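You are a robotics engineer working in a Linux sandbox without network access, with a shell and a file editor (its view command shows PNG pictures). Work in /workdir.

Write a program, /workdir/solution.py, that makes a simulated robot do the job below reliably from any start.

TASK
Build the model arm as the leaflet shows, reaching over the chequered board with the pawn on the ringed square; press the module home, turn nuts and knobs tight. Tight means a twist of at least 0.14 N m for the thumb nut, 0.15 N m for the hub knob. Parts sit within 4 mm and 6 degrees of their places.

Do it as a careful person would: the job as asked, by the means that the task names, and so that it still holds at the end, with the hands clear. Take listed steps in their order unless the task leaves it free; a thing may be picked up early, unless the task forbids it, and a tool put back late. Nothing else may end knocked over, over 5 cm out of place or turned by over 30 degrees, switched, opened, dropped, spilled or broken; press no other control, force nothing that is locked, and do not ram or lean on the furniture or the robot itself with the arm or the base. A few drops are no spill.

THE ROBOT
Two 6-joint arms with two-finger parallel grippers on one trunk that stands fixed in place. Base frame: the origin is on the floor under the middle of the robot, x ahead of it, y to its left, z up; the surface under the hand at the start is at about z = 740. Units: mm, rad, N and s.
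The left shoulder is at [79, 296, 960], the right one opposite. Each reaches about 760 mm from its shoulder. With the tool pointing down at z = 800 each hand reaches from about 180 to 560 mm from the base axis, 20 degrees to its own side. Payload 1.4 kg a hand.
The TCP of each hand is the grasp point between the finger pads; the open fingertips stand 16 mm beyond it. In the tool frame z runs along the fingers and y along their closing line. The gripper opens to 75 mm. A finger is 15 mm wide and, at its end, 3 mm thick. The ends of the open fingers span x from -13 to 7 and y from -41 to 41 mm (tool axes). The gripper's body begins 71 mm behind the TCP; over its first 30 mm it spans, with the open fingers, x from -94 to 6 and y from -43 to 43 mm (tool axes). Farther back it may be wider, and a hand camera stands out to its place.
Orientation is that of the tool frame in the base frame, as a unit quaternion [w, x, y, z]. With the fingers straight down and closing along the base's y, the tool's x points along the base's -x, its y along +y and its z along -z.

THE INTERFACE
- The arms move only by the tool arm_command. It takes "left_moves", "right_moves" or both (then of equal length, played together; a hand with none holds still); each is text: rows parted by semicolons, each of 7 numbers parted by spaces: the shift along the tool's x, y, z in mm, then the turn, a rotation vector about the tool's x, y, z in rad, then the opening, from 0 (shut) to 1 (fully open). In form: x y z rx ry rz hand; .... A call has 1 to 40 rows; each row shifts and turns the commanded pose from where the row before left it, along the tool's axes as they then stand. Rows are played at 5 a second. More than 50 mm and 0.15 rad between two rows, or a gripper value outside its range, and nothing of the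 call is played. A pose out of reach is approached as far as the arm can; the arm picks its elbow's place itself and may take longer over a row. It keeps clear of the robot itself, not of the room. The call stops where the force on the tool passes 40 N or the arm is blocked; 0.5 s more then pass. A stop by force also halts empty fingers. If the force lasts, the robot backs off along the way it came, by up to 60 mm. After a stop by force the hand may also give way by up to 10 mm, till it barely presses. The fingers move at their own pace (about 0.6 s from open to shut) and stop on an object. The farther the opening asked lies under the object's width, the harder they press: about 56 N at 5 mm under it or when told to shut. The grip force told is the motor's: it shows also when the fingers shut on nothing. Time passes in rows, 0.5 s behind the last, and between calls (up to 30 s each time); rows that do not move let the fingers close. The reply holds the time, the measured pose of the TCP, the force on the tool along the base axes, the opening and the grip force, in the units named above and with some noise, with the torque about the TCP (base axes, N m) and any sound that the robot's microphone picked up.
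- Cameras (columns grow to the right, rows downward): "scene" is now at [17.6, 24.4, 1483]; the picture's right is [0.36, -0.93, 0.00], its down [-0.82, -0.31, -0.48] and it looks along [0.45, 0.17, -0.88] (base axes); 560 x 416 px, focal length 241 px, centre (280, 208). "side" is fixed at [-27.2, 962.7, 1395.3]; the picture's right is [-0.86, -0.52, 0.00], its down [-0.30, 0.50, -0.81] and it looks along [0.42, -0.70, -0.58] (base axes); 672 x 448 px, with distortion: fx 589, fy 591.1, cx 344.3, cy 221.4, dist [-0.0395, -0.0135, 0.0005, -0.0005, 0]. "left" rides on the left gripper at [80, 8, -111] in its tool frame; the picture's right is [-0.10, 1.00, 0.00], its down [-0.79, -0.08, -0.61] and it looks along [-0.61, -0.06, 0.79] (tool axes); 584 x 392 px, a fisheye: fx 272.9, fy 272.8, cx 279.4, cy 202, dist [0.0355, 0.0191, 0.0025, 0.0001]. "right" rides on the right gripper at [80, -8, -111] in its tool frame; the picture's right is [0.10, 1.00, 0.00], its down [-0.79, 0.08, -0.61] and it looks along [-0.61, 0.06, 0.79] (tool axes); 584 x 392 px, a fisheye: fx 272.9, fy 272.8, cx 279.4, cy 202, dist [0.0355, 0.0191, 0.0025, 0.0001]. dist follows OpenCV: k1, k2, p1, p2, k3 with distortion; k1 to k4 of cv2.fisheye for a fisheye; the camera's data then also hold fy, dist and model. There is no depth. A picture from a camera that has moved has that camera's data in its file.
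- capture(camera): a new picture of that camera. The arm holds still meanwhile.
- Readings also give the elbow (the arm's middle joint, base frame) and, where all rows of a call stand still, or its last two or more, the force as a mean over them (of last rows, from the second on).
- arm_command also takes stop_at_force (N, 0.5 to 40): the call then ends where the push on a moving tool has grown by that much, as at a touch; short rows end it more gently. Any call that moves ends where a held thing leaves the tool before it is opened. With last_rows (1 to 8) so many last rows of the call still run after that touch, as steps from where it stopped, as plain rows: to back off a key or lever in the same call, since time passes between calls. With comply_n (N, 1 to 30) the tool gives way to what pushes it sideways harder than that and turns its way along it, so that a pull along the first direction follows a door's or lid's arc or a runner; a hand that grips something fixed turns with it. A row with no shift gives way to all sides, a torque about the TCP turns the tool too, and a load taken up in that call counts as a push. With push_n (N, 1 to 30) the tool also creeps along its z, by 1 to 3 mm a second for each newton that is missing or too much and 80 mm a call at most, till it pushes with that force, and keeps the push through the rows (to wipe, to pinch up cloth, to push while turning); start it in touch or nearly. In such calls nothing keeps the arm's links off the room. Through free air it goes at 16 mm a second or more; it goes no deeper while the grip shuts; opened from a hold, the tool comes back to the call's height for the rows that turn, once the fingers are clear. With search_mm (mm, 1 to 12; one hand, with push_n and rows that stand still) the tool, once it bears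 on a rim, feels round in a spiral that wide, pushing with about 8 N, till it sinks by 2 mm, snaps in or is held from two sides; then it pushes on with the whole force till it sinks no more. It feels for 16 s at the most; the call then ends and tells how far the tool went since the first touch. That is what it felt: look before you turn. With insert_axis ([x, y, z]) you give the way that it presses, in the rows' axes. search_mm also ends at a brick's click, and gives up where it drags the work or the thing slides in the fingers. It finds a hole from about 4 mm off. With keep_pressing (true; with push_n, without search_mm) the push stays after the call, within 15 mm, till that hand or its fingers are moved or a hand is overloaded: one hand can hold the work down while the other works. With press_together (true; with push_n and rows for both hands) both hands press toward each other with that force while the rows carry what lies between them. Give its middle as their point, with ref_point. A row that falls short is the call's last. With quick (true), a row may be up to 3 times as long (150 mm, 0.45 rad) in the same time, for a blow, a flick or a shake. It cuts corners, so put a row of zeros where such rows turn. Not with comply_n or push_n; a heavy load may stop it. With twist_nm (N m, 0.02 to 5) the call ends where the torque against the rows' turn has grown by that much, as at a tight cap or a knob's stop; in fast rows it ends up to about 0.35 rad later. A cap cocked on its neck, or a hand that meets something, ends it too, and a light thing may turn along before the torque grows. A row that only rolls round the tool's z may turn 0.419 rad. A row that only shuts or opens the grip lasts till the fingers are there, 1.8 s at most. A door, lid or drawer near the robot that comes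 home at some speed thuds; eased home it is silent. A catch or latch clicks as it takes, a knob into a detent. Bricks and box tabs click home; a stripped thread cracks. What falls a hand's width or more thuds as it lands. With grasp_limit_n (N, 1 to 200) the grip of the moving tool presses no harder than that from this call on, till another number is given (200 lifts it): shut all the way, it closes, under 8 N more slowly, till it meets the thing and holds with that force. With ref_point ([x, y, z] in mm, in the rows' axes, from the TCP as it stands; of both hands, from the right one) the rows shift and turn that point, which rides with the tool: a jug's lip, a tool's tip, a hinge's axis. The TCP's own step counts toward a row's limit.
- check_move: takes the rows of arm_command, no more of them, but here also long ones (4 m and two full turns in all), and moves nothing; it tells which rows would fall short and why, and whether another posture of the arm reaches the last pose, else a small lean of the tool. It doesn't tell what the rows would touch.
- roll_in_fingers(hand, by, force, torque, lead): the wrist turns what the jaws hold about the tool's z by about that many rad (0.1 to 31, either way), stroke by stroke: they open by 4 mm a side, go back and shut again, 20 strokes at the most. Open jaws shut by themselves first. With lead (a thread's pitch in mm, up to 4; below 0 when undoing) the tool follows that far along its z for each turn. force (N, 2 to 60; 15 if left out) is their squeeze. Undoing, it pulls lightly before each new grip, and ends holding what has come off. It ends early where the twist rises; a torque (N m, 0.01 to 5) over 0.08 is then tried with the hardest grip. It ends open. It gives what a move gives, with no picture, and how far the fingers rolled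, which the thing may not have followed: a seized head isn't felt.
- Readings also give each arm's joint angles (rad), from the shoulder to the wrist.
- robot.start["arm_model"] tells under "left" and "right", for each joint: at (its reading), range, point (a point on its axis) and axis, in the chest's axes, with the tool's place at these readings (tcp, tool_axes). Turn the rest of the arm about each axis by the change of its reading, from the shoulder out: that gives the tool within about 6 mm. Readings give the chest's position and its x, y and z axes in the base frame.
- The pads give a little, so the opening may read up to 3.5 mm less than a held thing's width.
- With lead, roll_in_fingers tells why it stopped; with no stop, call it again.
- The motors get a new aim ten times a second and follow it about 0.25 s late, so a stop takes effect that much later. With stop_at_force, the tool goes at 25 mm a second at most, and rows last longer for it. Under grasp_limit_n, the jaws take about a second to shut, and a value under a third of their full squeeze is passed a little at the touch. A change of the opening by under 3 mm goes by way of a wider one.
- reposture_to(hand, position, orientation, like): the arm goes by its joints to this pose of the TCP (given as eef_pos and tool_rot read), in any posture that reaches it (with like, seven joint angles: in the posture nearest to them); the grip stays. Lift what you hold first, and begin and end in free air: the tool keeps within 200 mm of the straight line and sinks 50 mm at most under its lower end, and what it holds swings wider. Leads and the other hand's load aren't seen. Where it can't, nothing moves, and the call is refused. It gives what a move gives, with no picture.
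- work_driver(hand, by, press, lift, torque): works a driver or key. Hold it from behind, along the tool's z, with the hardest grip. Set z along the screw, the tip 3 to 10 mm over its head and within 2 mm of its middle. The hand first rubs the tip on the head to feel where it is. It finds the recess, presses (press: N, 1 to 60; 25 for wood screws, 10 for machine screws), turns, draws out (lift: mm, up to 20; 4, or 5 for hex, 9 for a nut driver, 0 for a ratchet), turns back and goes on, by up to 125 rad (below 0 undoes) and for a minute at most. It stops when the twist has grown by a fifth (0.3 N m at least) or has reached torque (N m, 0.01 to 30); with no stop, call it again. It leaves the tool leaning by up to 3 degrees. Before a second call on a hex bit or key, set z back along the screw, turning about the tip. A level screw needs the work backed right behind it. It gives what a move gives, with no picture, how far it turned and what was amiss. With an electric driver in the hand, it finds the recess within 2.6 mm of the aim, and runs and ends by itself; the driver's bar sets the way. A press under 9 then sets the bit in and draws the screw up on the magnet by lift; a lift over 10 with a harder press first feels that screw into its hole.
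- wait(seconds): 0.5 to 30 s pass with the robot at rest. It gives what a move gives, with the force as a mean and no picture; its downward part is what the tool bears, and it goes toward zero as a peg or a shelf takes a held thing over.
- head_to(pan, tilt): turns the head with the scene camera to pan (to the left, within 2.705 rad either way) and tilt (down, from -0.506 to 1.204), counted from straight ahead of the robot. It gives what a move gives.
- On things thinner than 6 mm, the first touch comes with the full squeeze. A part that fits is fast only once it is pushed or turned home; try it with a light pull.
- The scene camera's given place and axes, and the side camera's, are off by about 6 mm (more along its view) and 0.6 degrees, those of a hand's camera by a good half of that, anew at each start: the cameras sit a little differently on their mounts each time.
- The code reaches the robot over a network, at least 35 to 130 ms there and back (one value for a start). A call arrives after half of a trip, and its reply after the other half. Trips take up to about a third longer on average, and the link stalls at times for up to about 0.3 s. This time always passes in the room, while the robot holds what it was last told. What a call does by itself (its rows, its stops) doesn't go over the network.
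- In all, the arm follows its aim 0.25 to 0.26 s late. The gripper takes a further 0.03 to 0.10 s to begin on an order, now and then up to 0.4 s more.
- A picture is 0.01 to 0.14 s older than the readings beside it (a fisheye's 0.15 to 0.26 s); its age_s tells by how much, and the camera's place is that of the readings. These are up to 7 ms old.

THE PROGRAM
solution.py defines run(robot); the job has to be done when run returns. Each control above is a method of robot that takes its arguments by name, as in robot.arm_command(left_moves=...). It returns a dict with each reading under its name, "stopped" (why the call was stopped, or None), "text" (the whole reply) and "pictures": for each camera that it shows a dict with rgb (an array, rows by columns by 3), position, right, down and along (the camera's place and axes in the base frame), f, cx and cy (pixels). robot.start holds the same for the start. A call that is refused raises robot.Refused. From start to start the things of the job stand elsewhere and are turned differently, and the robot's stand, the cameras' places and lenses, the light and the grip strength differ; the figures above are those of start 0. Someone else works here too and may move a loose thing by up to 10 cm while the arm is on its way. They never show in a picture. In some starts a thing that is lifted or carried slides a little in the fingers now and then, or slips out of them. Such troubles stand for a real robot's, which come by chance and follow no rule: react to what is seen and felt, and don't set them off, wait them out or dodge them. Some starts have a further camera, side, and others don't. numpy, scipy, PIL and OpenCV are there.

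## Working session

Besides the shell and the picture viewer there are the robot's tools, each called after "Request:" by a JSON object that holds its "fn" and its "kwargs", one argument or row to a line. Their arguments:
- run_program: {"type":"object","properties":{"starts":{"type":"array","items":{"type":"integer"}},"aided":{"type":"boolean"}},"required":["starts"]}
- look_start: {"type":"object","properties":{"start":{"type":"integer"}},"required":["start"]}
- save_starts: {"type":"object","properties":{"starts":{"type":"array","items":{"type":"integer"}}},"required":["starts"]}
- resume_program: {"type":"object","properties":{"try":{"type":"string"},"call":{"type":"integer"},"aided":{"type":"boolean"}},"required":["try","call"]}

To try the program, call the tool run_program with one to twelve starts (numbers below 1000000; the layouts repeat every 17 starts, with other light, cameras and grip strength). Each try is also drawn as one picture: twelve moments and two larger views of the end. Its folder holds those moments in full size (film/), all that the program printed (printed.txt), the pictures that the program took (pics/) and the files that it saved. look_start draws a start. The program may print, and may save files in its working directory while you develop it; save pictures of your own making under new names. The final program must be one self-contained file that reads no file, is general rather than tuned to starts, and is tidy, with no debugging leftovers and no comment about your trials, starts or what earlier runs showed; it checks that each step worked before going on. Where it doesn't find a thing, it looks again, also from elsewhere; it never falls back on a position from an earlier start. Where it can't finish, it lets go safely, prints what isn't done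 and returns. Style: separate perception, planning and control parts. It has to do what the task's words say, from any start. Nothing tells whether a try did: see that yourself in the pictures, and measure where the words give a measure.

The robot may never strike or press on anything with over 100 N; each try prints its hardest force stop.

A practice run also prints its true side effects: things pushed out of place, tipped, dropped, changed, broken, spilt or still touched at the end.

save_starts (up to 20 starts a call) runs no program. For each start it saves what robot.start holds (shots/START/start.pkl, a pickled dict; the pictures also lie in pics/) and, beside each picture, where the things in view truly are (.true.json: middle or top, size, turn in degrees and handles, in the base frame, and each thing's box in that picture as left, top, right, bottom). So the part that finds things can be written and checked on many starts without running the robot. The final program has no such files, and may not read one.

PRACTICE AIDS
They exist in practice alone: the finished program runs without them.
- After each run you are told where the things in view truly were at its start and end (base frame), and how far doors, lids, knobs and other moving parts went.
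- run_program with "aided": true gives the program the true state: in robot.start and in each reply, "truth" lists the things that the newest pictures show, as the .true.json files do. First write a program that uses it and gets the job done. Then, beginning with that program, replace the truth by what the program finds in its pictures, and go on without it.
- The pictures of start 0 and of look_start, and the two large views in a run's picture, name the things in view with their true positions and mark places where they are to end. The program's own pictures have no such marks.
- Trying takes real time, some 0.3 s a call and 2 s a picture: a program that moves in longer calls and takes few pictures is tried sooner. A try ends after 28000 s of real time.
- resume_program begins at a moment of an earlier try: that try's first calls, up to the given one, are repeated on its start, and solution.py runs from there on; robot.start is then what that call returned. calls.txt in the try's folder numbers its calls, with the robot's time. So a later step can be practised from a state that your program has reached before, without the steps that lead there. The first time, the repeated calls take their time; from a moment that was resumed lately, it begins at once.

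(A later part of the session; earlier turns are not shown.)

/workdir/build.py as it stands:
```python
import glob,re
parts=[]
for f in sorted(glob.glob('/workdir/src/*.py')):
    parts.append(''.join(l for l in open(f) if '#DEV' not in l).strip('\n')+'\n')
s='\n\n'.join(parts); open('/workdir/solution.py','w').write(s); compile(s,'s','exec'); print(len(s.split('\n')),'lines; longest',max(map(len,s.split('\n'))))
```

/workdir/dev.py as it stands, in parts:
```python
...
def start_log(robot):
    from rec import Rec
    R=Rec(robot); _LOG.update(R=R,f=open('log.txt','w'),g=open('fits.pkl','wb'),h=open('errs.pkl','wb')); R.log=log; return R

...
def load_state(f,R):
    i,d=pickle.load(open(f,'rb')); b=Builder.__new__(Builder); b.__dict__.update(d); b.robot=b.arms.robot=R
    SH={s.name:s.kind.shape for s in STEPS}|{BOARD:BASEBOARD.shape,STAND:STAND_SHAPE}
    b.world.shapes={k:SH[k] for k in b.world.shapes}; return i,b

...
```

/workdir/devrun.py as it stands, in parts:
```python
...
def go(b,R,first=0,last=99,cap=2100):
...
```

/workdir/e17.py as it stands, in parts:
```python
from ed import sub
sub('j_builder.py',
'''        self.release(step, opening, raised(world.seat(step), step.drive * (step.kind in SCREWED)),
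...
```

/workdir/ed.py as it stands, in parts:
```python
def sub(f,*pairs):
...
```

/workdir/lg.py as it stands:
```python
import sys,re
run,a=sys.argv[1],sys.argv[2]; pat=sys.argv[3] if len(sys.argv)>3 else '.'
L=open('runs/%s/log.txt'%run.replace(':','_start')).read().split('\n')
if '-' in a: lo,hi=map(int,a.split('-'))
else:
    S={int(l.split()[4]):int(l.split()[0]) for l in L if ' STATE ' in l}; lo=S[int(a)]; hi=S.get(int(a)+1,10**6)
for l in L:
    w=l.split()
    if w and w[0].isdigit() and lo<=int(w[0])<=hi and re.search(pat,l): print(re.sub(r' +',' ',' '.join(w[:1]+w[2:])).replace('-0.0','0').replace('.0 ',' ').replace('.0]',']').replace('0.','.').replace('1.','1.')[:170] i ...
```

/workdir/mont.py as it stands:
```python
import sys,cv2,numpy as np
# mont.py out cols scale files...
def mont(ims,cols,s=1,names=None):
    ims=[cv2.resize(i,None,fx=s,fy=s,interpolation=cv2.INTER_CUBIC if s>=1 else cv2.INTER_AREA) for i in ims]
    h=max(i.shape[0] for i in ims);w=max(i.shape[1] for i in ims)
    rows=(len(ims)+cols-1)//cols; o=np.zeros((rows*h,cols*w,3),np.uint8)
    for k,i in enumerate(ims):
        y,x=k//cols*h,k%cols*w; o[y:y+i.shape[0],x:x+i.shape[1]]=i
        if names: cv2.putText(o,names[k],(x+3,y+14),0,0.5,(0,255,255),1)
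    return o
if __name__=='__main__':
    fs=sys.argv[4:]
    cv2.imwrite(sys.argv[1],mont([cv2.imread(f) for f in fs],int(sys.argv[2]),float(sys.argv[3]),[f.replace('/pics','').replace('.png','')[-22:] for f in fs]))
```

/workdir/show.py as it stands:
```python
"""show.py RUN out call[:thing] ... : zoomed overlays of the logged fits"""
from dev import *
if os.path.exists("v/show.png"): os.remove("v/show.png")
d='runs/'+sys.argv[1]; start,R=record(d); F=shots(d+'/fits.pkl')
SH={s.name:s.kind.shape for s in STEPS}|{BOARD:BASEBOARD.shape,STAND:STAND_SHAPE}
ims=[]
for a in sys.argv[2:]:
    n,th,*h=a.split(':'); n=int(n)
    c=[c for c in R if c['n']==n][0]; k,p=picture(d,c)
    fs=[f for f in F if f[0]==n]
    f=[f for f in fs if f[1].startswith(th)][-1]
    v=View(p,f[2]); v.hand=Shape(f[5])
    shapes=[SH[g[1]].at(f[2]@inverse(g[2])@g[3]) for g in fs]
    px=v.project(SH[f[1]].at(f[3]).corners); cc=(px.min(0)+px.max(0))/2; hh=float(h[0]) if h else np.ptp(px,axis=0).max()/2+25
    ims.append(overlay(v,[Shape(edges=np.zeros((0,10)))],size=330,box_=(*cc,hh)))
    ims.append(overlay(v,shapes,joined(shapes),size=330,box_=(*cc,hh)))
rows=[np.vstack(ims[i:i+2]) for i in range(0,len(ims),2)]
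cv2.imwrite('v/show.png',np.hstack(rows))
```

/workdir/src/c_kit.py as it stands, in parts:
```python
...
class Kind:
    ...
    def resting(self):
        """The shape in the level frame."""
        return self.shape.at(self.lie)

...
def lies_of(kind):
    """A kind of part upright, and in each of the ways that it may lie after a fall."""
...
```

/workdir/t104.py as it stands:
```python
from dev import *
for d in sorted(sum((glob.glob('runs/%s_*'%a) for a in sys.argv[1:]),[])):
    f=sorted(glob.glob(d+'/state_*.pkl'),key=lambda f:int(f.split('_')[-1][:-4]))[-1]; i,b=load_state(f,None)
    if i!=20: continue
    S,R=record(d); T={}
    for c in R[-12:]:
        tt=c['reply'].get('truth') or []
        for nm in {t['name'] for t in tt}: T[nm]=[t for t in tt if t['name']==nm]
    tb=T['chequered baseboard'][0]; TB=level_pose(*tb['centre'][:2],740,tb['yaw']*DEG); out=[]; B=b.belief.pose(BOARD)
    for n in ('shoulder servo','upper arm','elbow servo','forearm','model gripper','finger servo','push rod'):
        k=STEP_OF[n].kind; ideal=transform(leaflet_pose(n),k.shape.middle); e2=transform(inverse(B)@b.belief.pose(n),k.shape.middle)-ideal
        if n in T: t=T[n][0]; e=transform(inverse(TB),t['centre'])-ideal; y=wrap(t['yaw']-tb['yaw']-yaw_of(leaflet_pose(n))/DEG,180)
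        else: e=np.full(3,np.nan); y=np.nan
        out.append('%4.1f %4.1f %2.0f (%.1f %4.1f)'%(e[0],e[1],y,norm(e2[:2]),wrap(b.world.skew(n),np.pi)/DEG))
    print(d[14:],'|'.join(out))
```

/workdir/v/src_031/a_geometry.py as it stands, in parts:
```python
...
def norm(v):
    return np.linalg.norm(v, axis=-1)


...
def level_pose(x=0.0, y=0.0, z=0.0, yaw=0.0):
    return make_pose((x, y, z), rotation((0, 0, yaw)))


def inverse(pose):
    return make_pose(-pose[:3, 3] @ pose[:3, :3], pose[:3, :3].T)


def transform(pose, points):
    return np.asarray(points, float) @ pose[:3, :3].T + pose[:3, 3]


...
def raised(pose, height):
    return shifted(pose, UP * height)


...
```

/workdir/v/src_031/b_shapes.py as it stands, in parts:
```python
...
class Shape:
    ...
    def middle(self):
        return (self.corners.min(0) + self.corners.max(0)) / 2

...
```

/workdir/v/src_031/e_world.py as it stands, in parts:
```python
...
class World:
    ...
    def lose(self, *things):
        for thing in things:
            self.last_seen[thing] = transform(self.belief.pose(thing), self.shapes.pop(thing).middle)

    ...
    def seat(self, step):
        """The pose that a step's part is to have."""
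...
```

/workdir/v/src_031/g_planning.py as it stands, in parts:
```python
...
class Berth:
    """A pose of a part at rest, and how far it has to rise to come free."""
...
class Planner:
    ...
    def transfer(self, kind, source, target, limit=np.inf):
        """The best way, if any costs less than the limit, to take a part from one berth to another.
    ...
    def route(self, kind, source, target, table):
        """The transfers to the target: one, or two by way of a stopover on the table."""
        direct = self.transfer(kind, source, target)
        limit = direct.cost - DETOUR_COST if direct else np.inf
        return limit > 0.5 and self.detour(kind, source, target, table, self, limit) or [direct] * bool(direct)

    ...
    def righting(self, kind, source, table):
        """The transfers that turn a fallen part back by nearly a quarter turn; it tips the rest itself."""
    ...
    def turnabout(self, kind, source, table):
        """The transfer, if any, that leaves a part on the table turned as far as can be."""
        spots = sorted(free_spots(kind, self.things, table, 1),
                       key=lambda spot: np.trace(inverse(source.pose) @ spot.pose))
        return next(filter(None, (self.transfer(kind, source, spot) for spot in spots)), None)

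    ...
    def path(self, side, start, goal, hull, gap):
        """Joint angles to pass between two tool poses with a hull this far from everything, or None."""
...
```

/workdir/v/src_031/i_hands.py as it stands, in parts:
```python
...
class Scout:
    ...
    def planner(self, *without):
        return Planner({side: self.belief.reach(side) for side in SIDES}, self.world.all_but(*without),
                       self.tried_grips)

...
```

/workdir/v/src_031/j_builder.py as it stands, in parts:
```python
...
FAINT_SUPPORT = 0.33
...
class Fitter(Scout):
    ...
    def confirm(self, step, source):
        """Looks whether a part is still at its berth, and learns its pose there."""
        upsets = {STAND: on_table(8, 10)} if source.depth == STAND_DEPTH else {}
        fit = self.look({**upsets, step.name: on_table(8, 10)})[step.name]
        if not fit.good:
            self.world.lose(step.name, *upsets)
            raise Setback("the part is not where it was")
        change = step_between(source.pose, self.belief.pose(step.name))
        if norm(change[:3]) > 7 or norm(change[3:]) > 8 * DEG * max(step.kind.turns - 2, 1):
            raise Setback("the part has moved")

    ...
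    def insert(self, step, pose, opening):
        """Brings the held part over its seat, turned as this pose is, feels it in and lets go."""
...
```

```bash
cd /workdir; cat > t106.py <<'EOF'
from dev import *
rng=np.random.default_rng(int(sys.argv[1])); T0=time.time()
fs=[f for f in glob.glob('/workdir/runs/03[01]_*/state_*.pkl')]
n=bad=0
while time.time()-T0<float(sys.argv[2]):
    f=fs[rng.integers(len(fs))]; i,b=load_state(f,None)
    if i>=20: continue
    st=STEPS[i]
    if st.name not in b.world.shapes: continue
    pl=b.planner(st.name); a=b.belief.pose(st.name)[:2,3]; c=b.world.seat(st)[:2,3]
    for _ in range(200):
        lies=lies_of(st.kind); kind=lies[rng.integers(len(lies))]
        if kind is MODEL_GRIPPER: continue
        p=a+(c-a)*rng.random()+rng.normal(0,25,2); yaw=rng.random()*6.28
        loc=transform(inverse(b.belief.pose(BOARD)),(*p,760)); onb=abs(loc[0])<150 and abs(loc[1])<90
        pose=level_pose(*p,760.3 if onb else 740,yaw)@level_pose(*-kind.resting.middle[:2])@kind.lie
        if pl.things.gap(kind.shape,raised(pose,0.5),1)>0: break
    else: continue
    src=Berth(pose); tg=Berth(b.world.seat(st),st.entry+st.hurdle); t0=time.time()
    fallen=st.kind not in (kind,MODEL_GRIPPER)
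    pu=pl.transfer(kind,src,None)
    r=pu and ((pl.righting(kind,src,b.world.table) if fallen else pl.route(kind,src,tg,b.world.table)) or pl.turnabout(kind,src,b.world.table))
    n+=1
    if not r:
        bad+=1; print(f[14:],st.name,lies.index(kind),'board' if onb else 'table',p.round(),loc[:2].round(),round(yaw/DEG),'pickup',bool(pu),'%.0fs'%(time.time()-t0),flush=True)
        pickle.dump((f,pose),open('v/bad.pkl','ab'))
print(n,bad)
EOF
rm -f v/bad.pkl; (python t106.py 1 240 > v/mc1.txt 2>&1 &  python t106.py 2 240 > v/mc2.txt 2>&1; wait); cat v/mc1.txt v/mc2.txt
```

```text
031_start172/state_689.pkl first counterweight 1 board [514.  54.] [-22.  22.] 225 pickup False 0s
030_start151/state_866.pkl finger servo 1 table [602. -37.] [ 67. 116.] 20 pickup False 0s
030_start140/state_660.pkl elbow knob 1 board [546.  91.] [72. 70.] 18 pickup False 0s
030_start158/state_594.pkl second thumb nut 1 table [666. 188.] [-156.  110.] 156 pickup False 0s
031_start176/state_761.pkl model gripper 2 board [417.  47.] [ 84. -20.] 171 pickup False 1s
030_start142/state_867.pkl model gripper 1 board [538.  17.] [ 50. -71.] 141 pickup False 0s
85 6
031_start183/state_789.pkl push rod 0 board [458.  91.] [-11.  19.] 31 pickup False 53s
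030_start141/state_589.pkl second thumb nut 1 table [667. 147.] [-115.  112.] 126 pickup False 0s
031_start177/state_911.pkl finger servo 1 table [570.  -2.] [ 63. 103.] 277 pickup False 0s
030_start142/state_904.pkl finger servo 1 board [583.  99.] [53. 22.] 353 pickup False 0s
030_start152/state_717.pkl model gripper 1 board [444.  99.] [44. -4.] 105 pickup False 0s
030_start150/state_714.pkl elbow horn 0 board [608. 158.] [24. 72.] 288 pickup False 1s
83 6
```

```bash
cd /workdir; for s in 170 171 172 173 174 175 176 177 180 181 182 183; do echo -n "$s: "; python lg.py 031:$s 0 'misfit|truth pawn' | grep -A1 misfit | grep -v '^--' | sed -E 's/.*misfit/m/; s/.*in board (\[[^]]*\]).*/\1/' | tr '\n' ' '; echo; done; python lg.py 031:174 6 | cut -c1-150 | grep -B14 -A10 SETBACK; echo; python lg.py 031:181 6 | cut -c1-150 | grep -B12 -A10 SETBACK
```

```text
170: m True [.7 -0 0] [39.7 -37.4 32] 
171: m True [3.2 -0 0] [42.7 -37.3 32] m True [3.3 -0 0] [42.7 -37.3 32] m True [3.3 -0 0] [42.7 -37.3 32] m True [2.9 0 0] [42.7 -38.3 32] m True [2.3 -0 0] [42.7 -38.3 32] 
172: m True [2.9 0 0] [40.3 -35.6 32] m True [2.9 -0 0] [40.3 -35.6 32] m True [2.9 -0 0] [40.3 -35.6 32] m True [1.8 0 0] [41.3 -36.6 32] 
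173: m True [2.1 -0 0] [41.7 -37.3 32] m True [1.4 -0 0] [40.7 -37.3 32] 
174: m True [1.1 -0 0] [39.7 -38.3 32] 
175: m True [2.1 0 0] [40.3 -35.6 32] 
176: m True [4.3 0 0] [43 -40 32] m True [4.3 0 0] [43 -40 32] m True [4.3 -0 0] [43 -40 32] m True [.3 -0 0] [40 -38 32] 
177: m True [4.1 0 0] [38.3 -34 32] m True [4.1 0 0] [38.3 -34 32] m True [4.1 0 0] [38.3 -34 32] m True [1.5 0 0] [40.1 -37.2 32] m True [2.9 0 0] [42.2 -36.3 32] 
180: m True [1.7 0 0] [40 -36 32] 
181: m True [2.2 0 0] [42 -37 32] 
182: m True [1 -0 0] [41 -38 32] 
183: m True [.3 -0 0] [40 -38 32] 
208 descend [1.9 1.6 .4 -0 .1 0] .63
209 shut 20.3 21
212 see baseboard .83/.83 n514 s3 [.5 .3 -.5 -.1 .1 .1]
212 see first thumb nut .72/.73 n55 s1 [-.1 -.3 1.1 .8 -.3 -.1]
214 line [.3 -.9 8.6 -0 -.3 -.1] -.76
215 line [.1 -.4 2.9 .1 .1 .1] -.86
216 feel r0 [.4 .2 4.4 0 -.1 .1] .52 0 [0 0 0]
217 feel r0 [.7 -.3 .2 -.2 -0 .2] 3.18 0 [-.1 -.1 -0]
220 stroke left 200 8
222 see baseboard .80/.80 n634 s2 [.9 -.1 0 -.1 -.1 -0]
224 descend [.4 .8 9.2 -.1 -.2 0] .87
225 descend [.3 .2 4 -.1 -.2 0] .96
226 descend [-.4 .6 1.6 -.1 -0 .2] -.43
227 descend [2.3 -.3 2.6 -.1 -.6 .2] .32
227 SETBACK first thumb nut the fingers have landed on something
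230 see baseboard .79/.80 n649 s3 [-.7 -.1 .8 -.1 .1 -.1]
230 see first thumb nut .77/.78 n83 s1 [-.2 -.3 .7 -1.3 -.1 -0]
230 misfit True [.2 5.5 .9]
230 stroke left 200 8
232 see baseboard .79/.79 n660 s19 [.8 -.8 -.6 -0 -.2 -0]
234 descend [-.8 .2 9.3 -0 .2 -.1] -.01
235 descend [.1 -0 4.9 -0 -0 0] -.97
236 descend [.7 .1 1.4 -0 -.3 0] .02
236 settle [.7 .1 1.4 -0 -.3 0]
237 shut 20.6 21

185 see baseboard .75/.75 n555 s4 [.6 -.7 .8 -.2 .1 -.1]
185 see first thumb nut .60/.61 n52 s2 [-.1 1 -.7 -1.3 -.1 0]
187 line [.8 -1.4 9.5 -.2 -.4 -.1] -.02
188 line [-.3 -.2 4.9 0 -.2 .3] -.06
189 line [-.2 .1 .5 -0 .4 -.1] .1
190 feel r0 [-.2 -0 -0 .1 .2 -0] .19 0 [0 0 0]
193 stroke left 180 16
195 see baseboard .74/.74 n363 s2 [-.2 -0 -.6 .1 -.1 .1]
197 descend [.6 -.3 8.9 .1 .2 -.4] .23
198 descend [-.7 -.9 2.9 0 0 -.3] .26
199 descend [1.1 -.7 2 -0 -.2 -.4] -.44
200 descend [2.4 -.8 3.4 .1 -.4 .1] .13
200 SETBACK first thumb nut the fingers have landed on something
203 see baseboard .75/.76 n338 s1 [.1 .4 .1 0 0 .1]
203 see first thumb nut .70/.74 n84 s2 [.2 .2 .3 -1.5 -.1 0] [.2 -.9 1.3 -3.1 -1 -0]
203 misfit True [.3 5.5 1]
203 stroke left 180 16
205 see baseboard .76/.76 n347 s3 [.4 .5 .2 0 -.1 0]
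207 descend [1.5 -1.2 9.7 .1 -.2 -.1] -1.06
208 descend [-1.6 .1 1.1 -.1 .1 .1] -.38
208 settle [-1.6 .1 1.1 -.1 .1 .1]
209 shut 20.8 21
210 turned 20.8 [-.6 -.8 1.9 -.1 .1 .5] .11
```

```bash
cd /workdir; python lg.py 031:171 16 | cut -c1-150 | head -32; echo;  python lg.py 031:176 11 | cut -c1-220 | grep -B8 -A8 SETBACK; python t104.py 031
```

```text
754 see baseboard .85/.84 n623 s1 [.3 .5 .1 0 -0 -0]
754 see upper arm .69/.69 n246 s0 [-.1 -.1 -0 -.1 0 -0]
754 see elbow servo .75/.75 n98 s1 [-.1 .4 -.7 .3 -0 -.3]
754 see elbow horn .69/.79 n39 s1 [-.1 -.4 .1 .1 -.1 -.2] [.1 -1.3 -.2 .5 -2.3 -.1]
754 see forearm .67/.67 n376 s1 [.4 -.3 .8 .2 .3 .5]
754 misfit True [.4 .4 .3]
754 truth forearm err [-.5 -1.4 .7 -.3] in board [40.5 27.7 143] yaw -90 tilt 0 board [462, 173] -1
754 STATE 754 16
754 == elbow knob [('left', (.0), (0, 0, 'y', 25, 4, 0, 0, .0), 0)]
756 see baseboard .47/.49 n33 s0 [-.1 .2 .1 0 -0 0]
756 see elbow knob .43/.43 n100 s1 [-.3 .3 -1.4 -0 -0 -0]
756 SETBACK elbow knob the part is not where it was
760 see baseboard .88/.88 n693 s1 [-0 -.4 -.3 -0 .1 -.1]
762 see baseboard .89/.89 n964 s0 [-.3 .4 .1 0 0 .1]
764 see baseboard .88/.88 n782 s1 [-.2 -.4 -.1 0 -0 .1]
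764 candidate 0 .75 102 .98943037 [258.7 21.3 740]
764 found elbow knob [258.7 21.3 740] [0 0 1]
764 == elbow knob [('left', (.0), (0, 0, 'y', 25, 4, 0, 0, .0), 0)]
766 see baseboard .39/.39 n29 s0 [-.2 .1 -.1 -0 0 0]
766 see elbow knob .48/.48 n99 s0 [-.6 .8 -.4 -0 .1 -0]
766 SETBACK elbow knob the part is not where it was
770 see baseboard .88/.88 n708 s1 [-.4 -.2 -.4 .1 0 -.1]
772 see baseboard .89/.89 n958 s1 [.1 .1 .4 -0 0 -0]
774 see baseboard .89/.89 n767 s3 [.4 -1.1 .2 -0 -.1 -0]
774 candidate 0 .77 102 .99777573 [258.1 21.8 740]
774 found elbow knob [258.1 21.8 740] [0 0 1]
774 == elbow knob [('left', (.7), (0, 0, 'y', 25, 4, 0, 0, .0), 0)]
776 see baseboard .51/.53 n28 s1 [.5 -.4 .1 -0 -0 -0]
776 see elbow knob .53/.53 n99 s0 [.2 -.4 -.7 .1 0 -0]
777 descend [-.4 .9 7.4 .2 .1 -.1] 1.08
778 descend [-.6 .4 2.4 .2 .1 .1] 1.54
779 descend [.9 -.7 .1 -.2 -.1 .1] 1.05

522 STATE 522 11
522 == first counterweight [('left', (.0), (0, 0, 'y', 30, 4, 0, 0, .0), 0)]
524 see baseboard .94/.94 n201 s1 [-.3 .5 .2 .1 -.1 0]
524 see first counterweight .78/.78 n118 s1 [-.2 -1.1 .8 -0 -.1 0]
525 descend [.6 -1.5 8.7 -.1 .2 .1] .37
526 descend [0 -.7 7.5 -.1 .2 .1] -.77
527 TEXT left hand out of reach, approached as far as the arm can: row 1 (row 1: the arm would meet the robot's body; short by 3 mm and 0 rad)
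527 SETBACK first counterweight a pose was out of reach
529 == first counterweight [('left', (.0), (0, 0, 'y', 30, 4, 0, 0, .0), 0)]
530 TEXT left hand out of reach, approached as far as the arm can: row 1 (row 1: the arm would meet the robot's body; short by 7 mm and 0 rad)
532 see baseboard .94/.94 n184 s1 [.2 0 .5 .1 -.1 -.1]
532 see first counterweight .77/.77 n118 s1 [.2 .5 .8 -.1 0 -0]
533 descend [.1 -.7 9.7 -.2 -.1 -0] .71
534 descend [-.3 -.1 2.9 -.2 -.1 -0] .33
535 descend [-.9 2 -1.8 .3 .1 -0] .4
536 shut 29.6 30
170  0.6  0.5 -1 (0.3 -0.3)| 0.5 -0.0 -1 (0.6 -0.4)| 0.6 -2.0 -1 (0.6 -1.0)|-0.1 -2.0 -1 (3.1 -0.5)|-0.4 -3.4 -1 (2.0 -0.8)| 1.1 -3.4 -1 (3.1 -0.6)| 0.9 -2.4  0 (3.3 -0.3)
171  0.2  0.3  0 (0.6 -0.3)| 0.0  0.0 -1 (1.0 -0.5)| 0.2 -0.5  0 (1.6 -0.8)|-0.5 -0.9 -1 (1.8 -0.5)|-2.3 -0.3 -1 (2.0  0.0)|-0.6 -1.3 -1 (0.2  0.1)|-1.4 -1.3  0 (0.8 -0.1)
172  0.3  0.5 -1 (0.0  0.3)| 0.2  1.1  1 (0.7  0.9)|-0.7  2.1  0 (2.4  2.2)|-0.0  2.8  1 (2.7  1.2)| 1.3  2.4  1 (4.0  1.4)|-1.3  2.4  1 (3.1  0.4)|-0.0  2.4  1 (3.2  1.9)
173 -0.8  0.2  0 (0.4 -0.1)| 0.0  0.0 -1 (1.2  0.0)| 0.2 -1.5  0 (1.4 -0.8)|-0.5 -0.9  0 (1.6  0.1)|-0.3 -1.3  0 (0.5  0.3)| 0.4 -1.3  0 (1.7 -0.0)| 0.5 -0.3  0 (1.5  0.3)
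174 -0.7 -0.5  0 (0.3 -0.0)|-0.8  0.1  0 (0.4  0.4)|-0.6 -0.9 -1 (0.5  0.8)|-0.9 -1.2  1 (1.0  0.4)| 1.4 -1.6  1 (0.7 -0.4)|-1.1 -1.6  1 (1.1  0.2)| 0.1 -1.6  1 (2.4  0.5)
176  0.0  0.0 -1 (0.5  0.3)|-0.1  0.0 -1 (1.2  0.1)| 0.0 -1.0 -1 (1.6 -1.6)| 0.0 -0.6 -1 (1.7 -0.6)|-1.0 -1.0 -1 (1.9 -0.3)| 1.0 -1.0 -1 (2.1 -1.6)| 0.0 -1.0 -1 (1.0 -1.0)
177  0.3 -0.7  0 (0.4 -0.0)| 0.3 -0.0  0 (0.6  0.4)|-0.6 -1.5  0 (0.8 -0.2)| 0.4 -1.7  1 (0.5  0.8)| 1.0 -2.2  1 (1.3  2.7)|-1.3 -2.9  1 (2.1  1.0)|-0.7 -3.0  1 (3.0  1.3)
180 -1.0  0.0 -1 (0.3 -0.2)|-1.1  0.0 -1 (0.3 -0.5)|-1.0 -3.0 -1 (1.2  1.4)| 0.0 -3.6  1 (2.9  1.3)| 1.0 -4.0  1 (5.7  1.5)|-2.0 -5.0  1 (3.7  1.5)| 0.0 -6.0  1 (6.5  0.9)
181  0.0  0.0  0 (0.4 -0.2)|-0.1 -1.0 -1 (1.0  0.1)| 0.0 -3.0 -1 (2.2 -0.1)| 0.0 -2.6  0 (1.2  0.0)|-0.0 -3.0  0 (0.8 -0.5)|-1.0 -3.0  0 (1.4  0.2)| 0.0 -2.0  1 (2.5  0.8)
182  0.0  0.0 -1 (0.5  0.1)|-0.1  0.0  1 (0.4  1.2)| 0.0  1.0  1 (1.1  3.3)| 0.0  0.4  1 (1.0  0.7)| 1.0  1.0  1 (1.5  1.2)|-1.0  0.0  1 (1.3  0.1)| 0.0  0.0  1 (0.5  0.8)
183  0.0  1.0  0 (0.2  0.1)|-0.1  1.0  0 (0.4  0.5)| 0.0  0.0 -1 (0.9  1.0)| 0.0  0.4  1 (0.4  1.4)| 2.0  0.0  1 (2.4  0.6)|-1.0  0.0  1 (0.8  1.8)| 1.0 -1.0  1 (2.1  1.5)
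```

```bash
cd /workdir; python show.py runs/031_start171 "756:elbow knob" "776:elbow knob"; for d in runs/02[789]_* runs/03[01]_*; do grep -B1 -h "SETBACK.*not where it was" $d/log.txt | grep " see " | cut -c1-70 | sed "s|^|${d:5} |"; done
```

```text
027_start31 255 t539   see module 0.17/0.18 n81 s10 [-12.9 1.7 0.6 0.0 -0.0 2.3] 
027_start40 222 t354   see baseboard 0.15/0.15 n680 s2 [-0.2 0.3 0.5 -0.1 0.1 -0.2
027_start40 855 t1483   see model gripper 0.33/0.34 n181 s6 [5.7 7.1 0.4 -0.4 -0.0
027_start41 404 t716   see shoulder horn 0.21/0.20 n182 s19 [-9.6 15.0 0.5 0.0 0.0
027_start43 110 t194   see driver board 0.24/0.23 n289 s10 [-6.7 11.0 0.3 0.0 -0.1
027_start45 790 t1435   see baseboard 0.23/0.34 n382 s10 [-2.3 1.7 -0.1 0.4 0.2 -0
027_start46 71 t136   see baseboard 0.37/0.38 n686 s10 [-2.0 -3.6 2.9 0.2 0.7 -0.1
027_start46 84 t184   see push rod 0.28/0.27 n123 s17 [17.1 1.8 1.0 -0.1 -0.2 5.2]
027_start73 218 t542   see baseboard 0.20/0.28 n841 s5 [0.8 1.7 -0.3 0.0 -0.1 -0.0
029_start102 642 t1108   see elbow knob 0.24/0.32 n100 s15 [7.7 -1.9 0.9 0.0 -0.0 0
029_start104 209 t360   see first thumb nut 0.19/0.34 n83 s12 [-3.1 14.2 0.7 0.0 0.
029_start115 74 t133   see battery 0.15/0.15 n172 s0 [0.2 0.1 -0.6 -0.0 0.0 0.2] 
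029_start116 199 t362   see module 0.21/0.28 n78 s8 [-11.9 1.2 0.4 -0.0 -0.1 -1.8] 
029_start124 798 t1547   see second counterweight 0.21/0.24 n120 s1 [-0.4 2.0 -0.1 
030_start140 522 t1009   see elbow servo 0.16/0.25 n326 s0 [1.1 -0.0 -0.0 -0.1 -0.0
030_start142 216 t361   see baseboard 0.13/0.15 n706 s1 [0.8 -0.5 -0.0 -0.0 -0.0 0.
030_start142 870 t1524   see model gripper 0.36/0.35 n167 s17 [-9.1 -10.2 0.7 -0.3 
030_start152 782 t1440   see push rod 0.16/0.35 n134 s2 [-1.4 -2.1 0.1 0.0 -0.0 -1.
030_start158 103 t319   see push rod 0.71/0.71 n14 s0 [0.5 -0.3 0.0 0.0 -0.0 0.1] 
031_start170 209 t334   see first thumb nut 0.29/0.29 n79 s13 [2.5 14.4 0.6 -0.2 -0
031_start171 756 t1208   see elbow knob 0.43/0.43 n100 s1 [-0.3 0.3 -1.4 -0.0 -0.0 
031_start171 766 t1229   see elbow knob 0.48/0.48 n99 s0 [-0.6 0.8 -0.4 -0.0 0.1 -0
031_start172 239 t398   see first thumb nut 0.20/0.28 n83 s19 [14.7 10.2 0.4 0.0 0.
031_start174 107 t178   see driver board 0.20/0.27 n257 s0 [-0.8 0.8 0.3 0.0 -0.0 0Traceback (most recent call last):
  File "/workdir/show.py", line 4, in <module>
    d='runs/'+sys.argv[1]; start,R=record(d); F=shots(d+'/fits.pkl')
                                   ~~~~~~^^^
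  File "/workdir/dev.py", line 25, in record
    R=shots(d+'/rec.pkl'); fs=sorted((int(os.path.basename(f).split('_')[0]),f) for f in glob.glob(d+'/pics/*.png'))
  File "/workdir/dev.py", line 7, in shots
    o=[];h=open(f,'rb')
           ~~~~^^^^^^^^
FileNotFoundError: [Errno 2] No such file or directory: 'runs/runs/031_start171/rec.pkl'
```

View /workdir/v/show.png

```text
The path /workdir/v/show.png does not exist. Please provide a valid path.
```

```bash
cd /workdir; python show.py 031_start171 "756:elbow knob" "776:elbow knob"; ls -la v/show.png
```

```text
-rw-r--r-- 1 agent agent 420143 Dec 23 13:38 v/show.png
```

View /workdir/v/show.png

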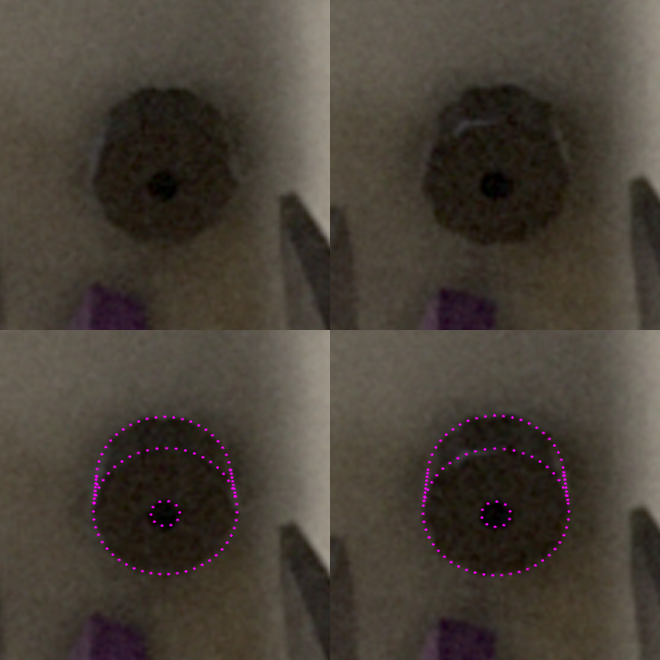

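```bash
cd /workdir; cat > e19.py <<'EOF'
from ed import sub
sub('j_builder.py',
'''        """Looks whether a part is still at its berth, and learns its pose there."""
''',
'''        """Looks whether a part is still at its berth, and learns its pose there.

        A faint likeness will do for a part that was missed here before, and then found here after all.
        """
''',
'''        if not fit.good:
            self.world.lose(step.name, *upsets)
''',
'''        missed_at = self.world.last_seen.get(step.name, np.inf)
        refound = norm(transform(source.pose, step.kind.shape.middle) - missed_at) < 6
        if not (fit.good or refound and fit.support > FAINT_SUPPORT):
            self.world.lose(step.name, *upsets)
''')
EOF
python e19.py; cat > solution.py <<'EOF'
import sys; sys.path.insert(0,'/workdir')
from devrun import *
def run(robot):
    R=start_log(robot); i,b=load_state('/workdir/runs/031_start175/state_369.pkl',R); go(b,R,4,cap=4500)
EOF
cat rec.py | head -40; tail -3 runs/031_start175/calls.txt | cut -c1-150
```

```text
"""Development only: records every call and reply."""
import pickle,time
class Rec:
    def __init__(s,robot):
        s._r=robot; s.start=robot.start; s.Refused=robot.Refused; s.tag=''; s._f=open('rec.pkl','wb'); s.n=0; s.last=robot.start; s.cap=1e9; s.truth=None
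        pickle.dump(robot.start,open('start.pkl','wb'))
    def __getattr__(s,name):
        def call(**kw):
            if s.last['t']>s.cap: raise s.Late()
            r=getattr(s._r,name)(**kw); s.n+=1
            if 't' in r: s.last=r
            s.truth=r.get('truth')
            if name!='capture':
                x=[l for l in r['text'].split('\n') if not l.startswith(('stops so far','t:','left_','right_','left joints','right joints','chest','head pan'))]
                if x and 'log' in s.__dict__: s.log('  TEXT',' | '.join(x)[:400])
            q=dict(r); q['pictures']={k:{a:b for a,b in p.items() if a!='rgb'} for k,p in r.get('pictures',{}).items()}
            pickle.dump(dict(n=s.n,name=name,kw=kw,tag=s.tag,reply=q),s._f); s._f.flush()
            return r
        return call
368 1232.9 s arm_command
369 1234.3 s arm_command
370 1270.5 s arm_command
```

Request:
{"fn": "resume_program", "kwargs": {
  "try": "031_start175",
  "call": 369,
  "aided": true
}}

```text
start 175: the program ran to its end; ended at 3450 s after 1120 calls; force stops 0; side effects: none; picture: runs/032_start175/film.png
truly, at the start (base frame, mm): chequered baseboard middle [551.0, 35.0, 777.0], turned -91.0 degrees; model pawn middle [383.0, 258.0, 752.0], turned -83.0 degrees; driver board middle [377.0, 424.0, 748.0], turned 7.0 degrees; battery pack middle [446.0, 316.0, 749.0], turned 28.0 degrees; shoulder servo middle [391.0, 157.0, 776.0], turned -34.0 degrees; clamp bar middle [447.0, 519.0, 743.0], turned 114.0 degrees; servo horn middle [373.0, 22.0, 748.0], turned -154.0 degrees; upper arm middle [580.0, 416.0, 763.0], turned -173.0 degrees; counterweight middle [395.0, -37.0, 747.0], turned -68.0 degrees; counterweight middle [396.0, -264.0, 747.0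], turned -18.0 degrees; elbow servo middle [491.0, -254.0, 776.0], turned -139.0 degrees; servo horn middle [472.0, -163.0, 748.0], turned 148.0 degrees; forearm middle [447.0, -356.0, 749.0], turned -14.0 degrees; finger servo middle [484.0, -461.0, 758.0], turned -73.0 degrees; model gripper middle [583.0, -175.0, 799.0], turned -79.0 degrees; push rod middle [717.0, -6.0, 743.0], turned 99.0 degrees
truly, at the end (base frame, mm): chequered baseboard middle [551.0, 36.0, 777.0], turned -92.0 degrees; model pawn middle [514.0, -4.0, 772.0], turned 10.0 degrees; driver board middle [501.0, 147.0, 773.0], turned -92.0 degrees; battery pack middle [507.0, 79.0, 769.0], turned 88.0 degrees; shoulder servo middle [601.0, 134.0, 796.0], turned -92.0 degrees; clamp bar middle [601.0, 125.0, 799.0], turned 88.0 degrees; servo horn middle [600.0, 124.0, 811.0], turned 177.0 degrees; upper arm middle [600.0, 90.0, 836.0], turned -91.0 degrees; counterweight middle [602.0, 182.0, 833.0], turned -100.0 degrees; counterweight middle [601.0, 183.0, 848.0], turned -47.0 degrees; elbow servo middle [597.0, 4.0, 857.0], turned -91.0 degrees; servo horn middle [597.0, -6.0, 872.0], turned 87.0 degrees; forearm middle [578.0, -6.0, 882.0], turned 179.0 degrees; finger servo middle [640.0, -7.0, 902.0], turned -1.0 degrees; model gripper middle [512.0, -4.0, 865.0], turned -1.0 degrees; push rod middle [574.0, -5.0, 911.0], turned -1.0 degrees
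Setback with the second thumb nut: the part has moved.
4:170 5:34 6:500 7:297 8:44 9:68 10:362 11:38 12:63 13:37 14:40 15:78 16:364 17:41 18:41 19:33
```

```bash
cd /workdir; python build.py; rm -rf v/src_033; cp -r src v/src_033; cp solution.py v/solution_033.py; sed -n 1,40p solution.py; grep -nE "\blog\(|check\(|note_fit|sv\(|open\(|truth|pickle|#DEV|print\(" solution.py; python - <<'EOF'
import ast,builtins,symtable
src=open('/workdir/solution.py').read()
ns={}; exec(compile(src,'s','exec'),ns)
def walk(t):
    for s in t.get_symbols():
        if s.is_global() and s.is_referenced() and s.get_name() not in ns and not hasattr(builtins,s.get_name()): print('undefined',s.get_name(),t.get_name())
    for c in t.get_children(): walk(c)
walk(symtable.symtable(src,'s','exec')); print('ok')
EOF
```

```text
2940 lines; longest 119
"""Builds the model arm kit on its chequered baseboard with a two-armed robot.

Lengths are in mm and angles in rad. A pose is a 4 x 4 matrix. The frame of a
part has its origin under the part's middle or hub, with z up.

The file has five parts: geometry, the kit, perception, planning and control.
"""
import contextlib
import itertools
from dataclasses import dataclass, field, replace
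from functools import cache, cached_property

import cv2
import numpy as np
from scipy.spatial import ConvexHull

cv2.setNumThreads(1)

# =============================================================================
# Geometry
# =============================================================================

DEG = np.pi / 180
UP = np.array([0.0, 0.0, 1.0])


def norm(v):
    return np.linalg.norm(v, axis=-1)


def unit(v):
    v = np.asarray(v, float)
    return v / (norm(v)[..., None] + 1e-12)


def wrap(angle, period=2 * np.pi):
    return (angle + period / 2) % period - period / 2


def rotation(vector):
888:def footprint(shape, corner=MAP_CORNER, size=MAP_SIZE):
950:        grey = cv2.morphologyEx(grey | footprint(self.known), cv2.MORPH_OPEN, round_kernel(10))
977:            inside = footprint(shape.at(level_pose(yaw=yaw) @ centred), -CELL * half, (2 * half + 1,) * 2)
990:                   & (cv2.dilate(footprint(known), round_kernel(15)) == 0)
1047:    vacant = table * (footprint(others) == 0)
1057:                cells, match = footprint(kind.shape.at(fit.pose)), table_map.colour_match(kind, fit.pose)
1059:                    size = 0.25 * np.log(fit.samples) if fallen else 0.05 * np.log(kind.shape.radius)
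1346:        board = TableMap(views, self.all_but(BOARD) + Shape(fixtures), TABLE_Z + BOARD_TOP), footprint(Shape([slab]))
1698:    blocked = (footprint(things) | (table == 0)).astype(np.float32)
1703:        cells = footprint(kind.resting.at(turn), -CELL * half, (2 * half + 1,) * 2)
2307:        world.table = table_map.table * (cv2.dilate(footprint(world.scenery), round_kernel(5)) == 0)
2884:                print(f"Setback with the {step.name}: {setback}.")
2925:                print(f"Could not withdraw fully: {trouble!r}.")
2936:        print("The model arm is built.")
2938:        print(f"Stopped by {trouble!r}. Not done: {', '.join(step.name for step in remaining) or 'parking'}.")
undefined step top
undefined side top
ok
```

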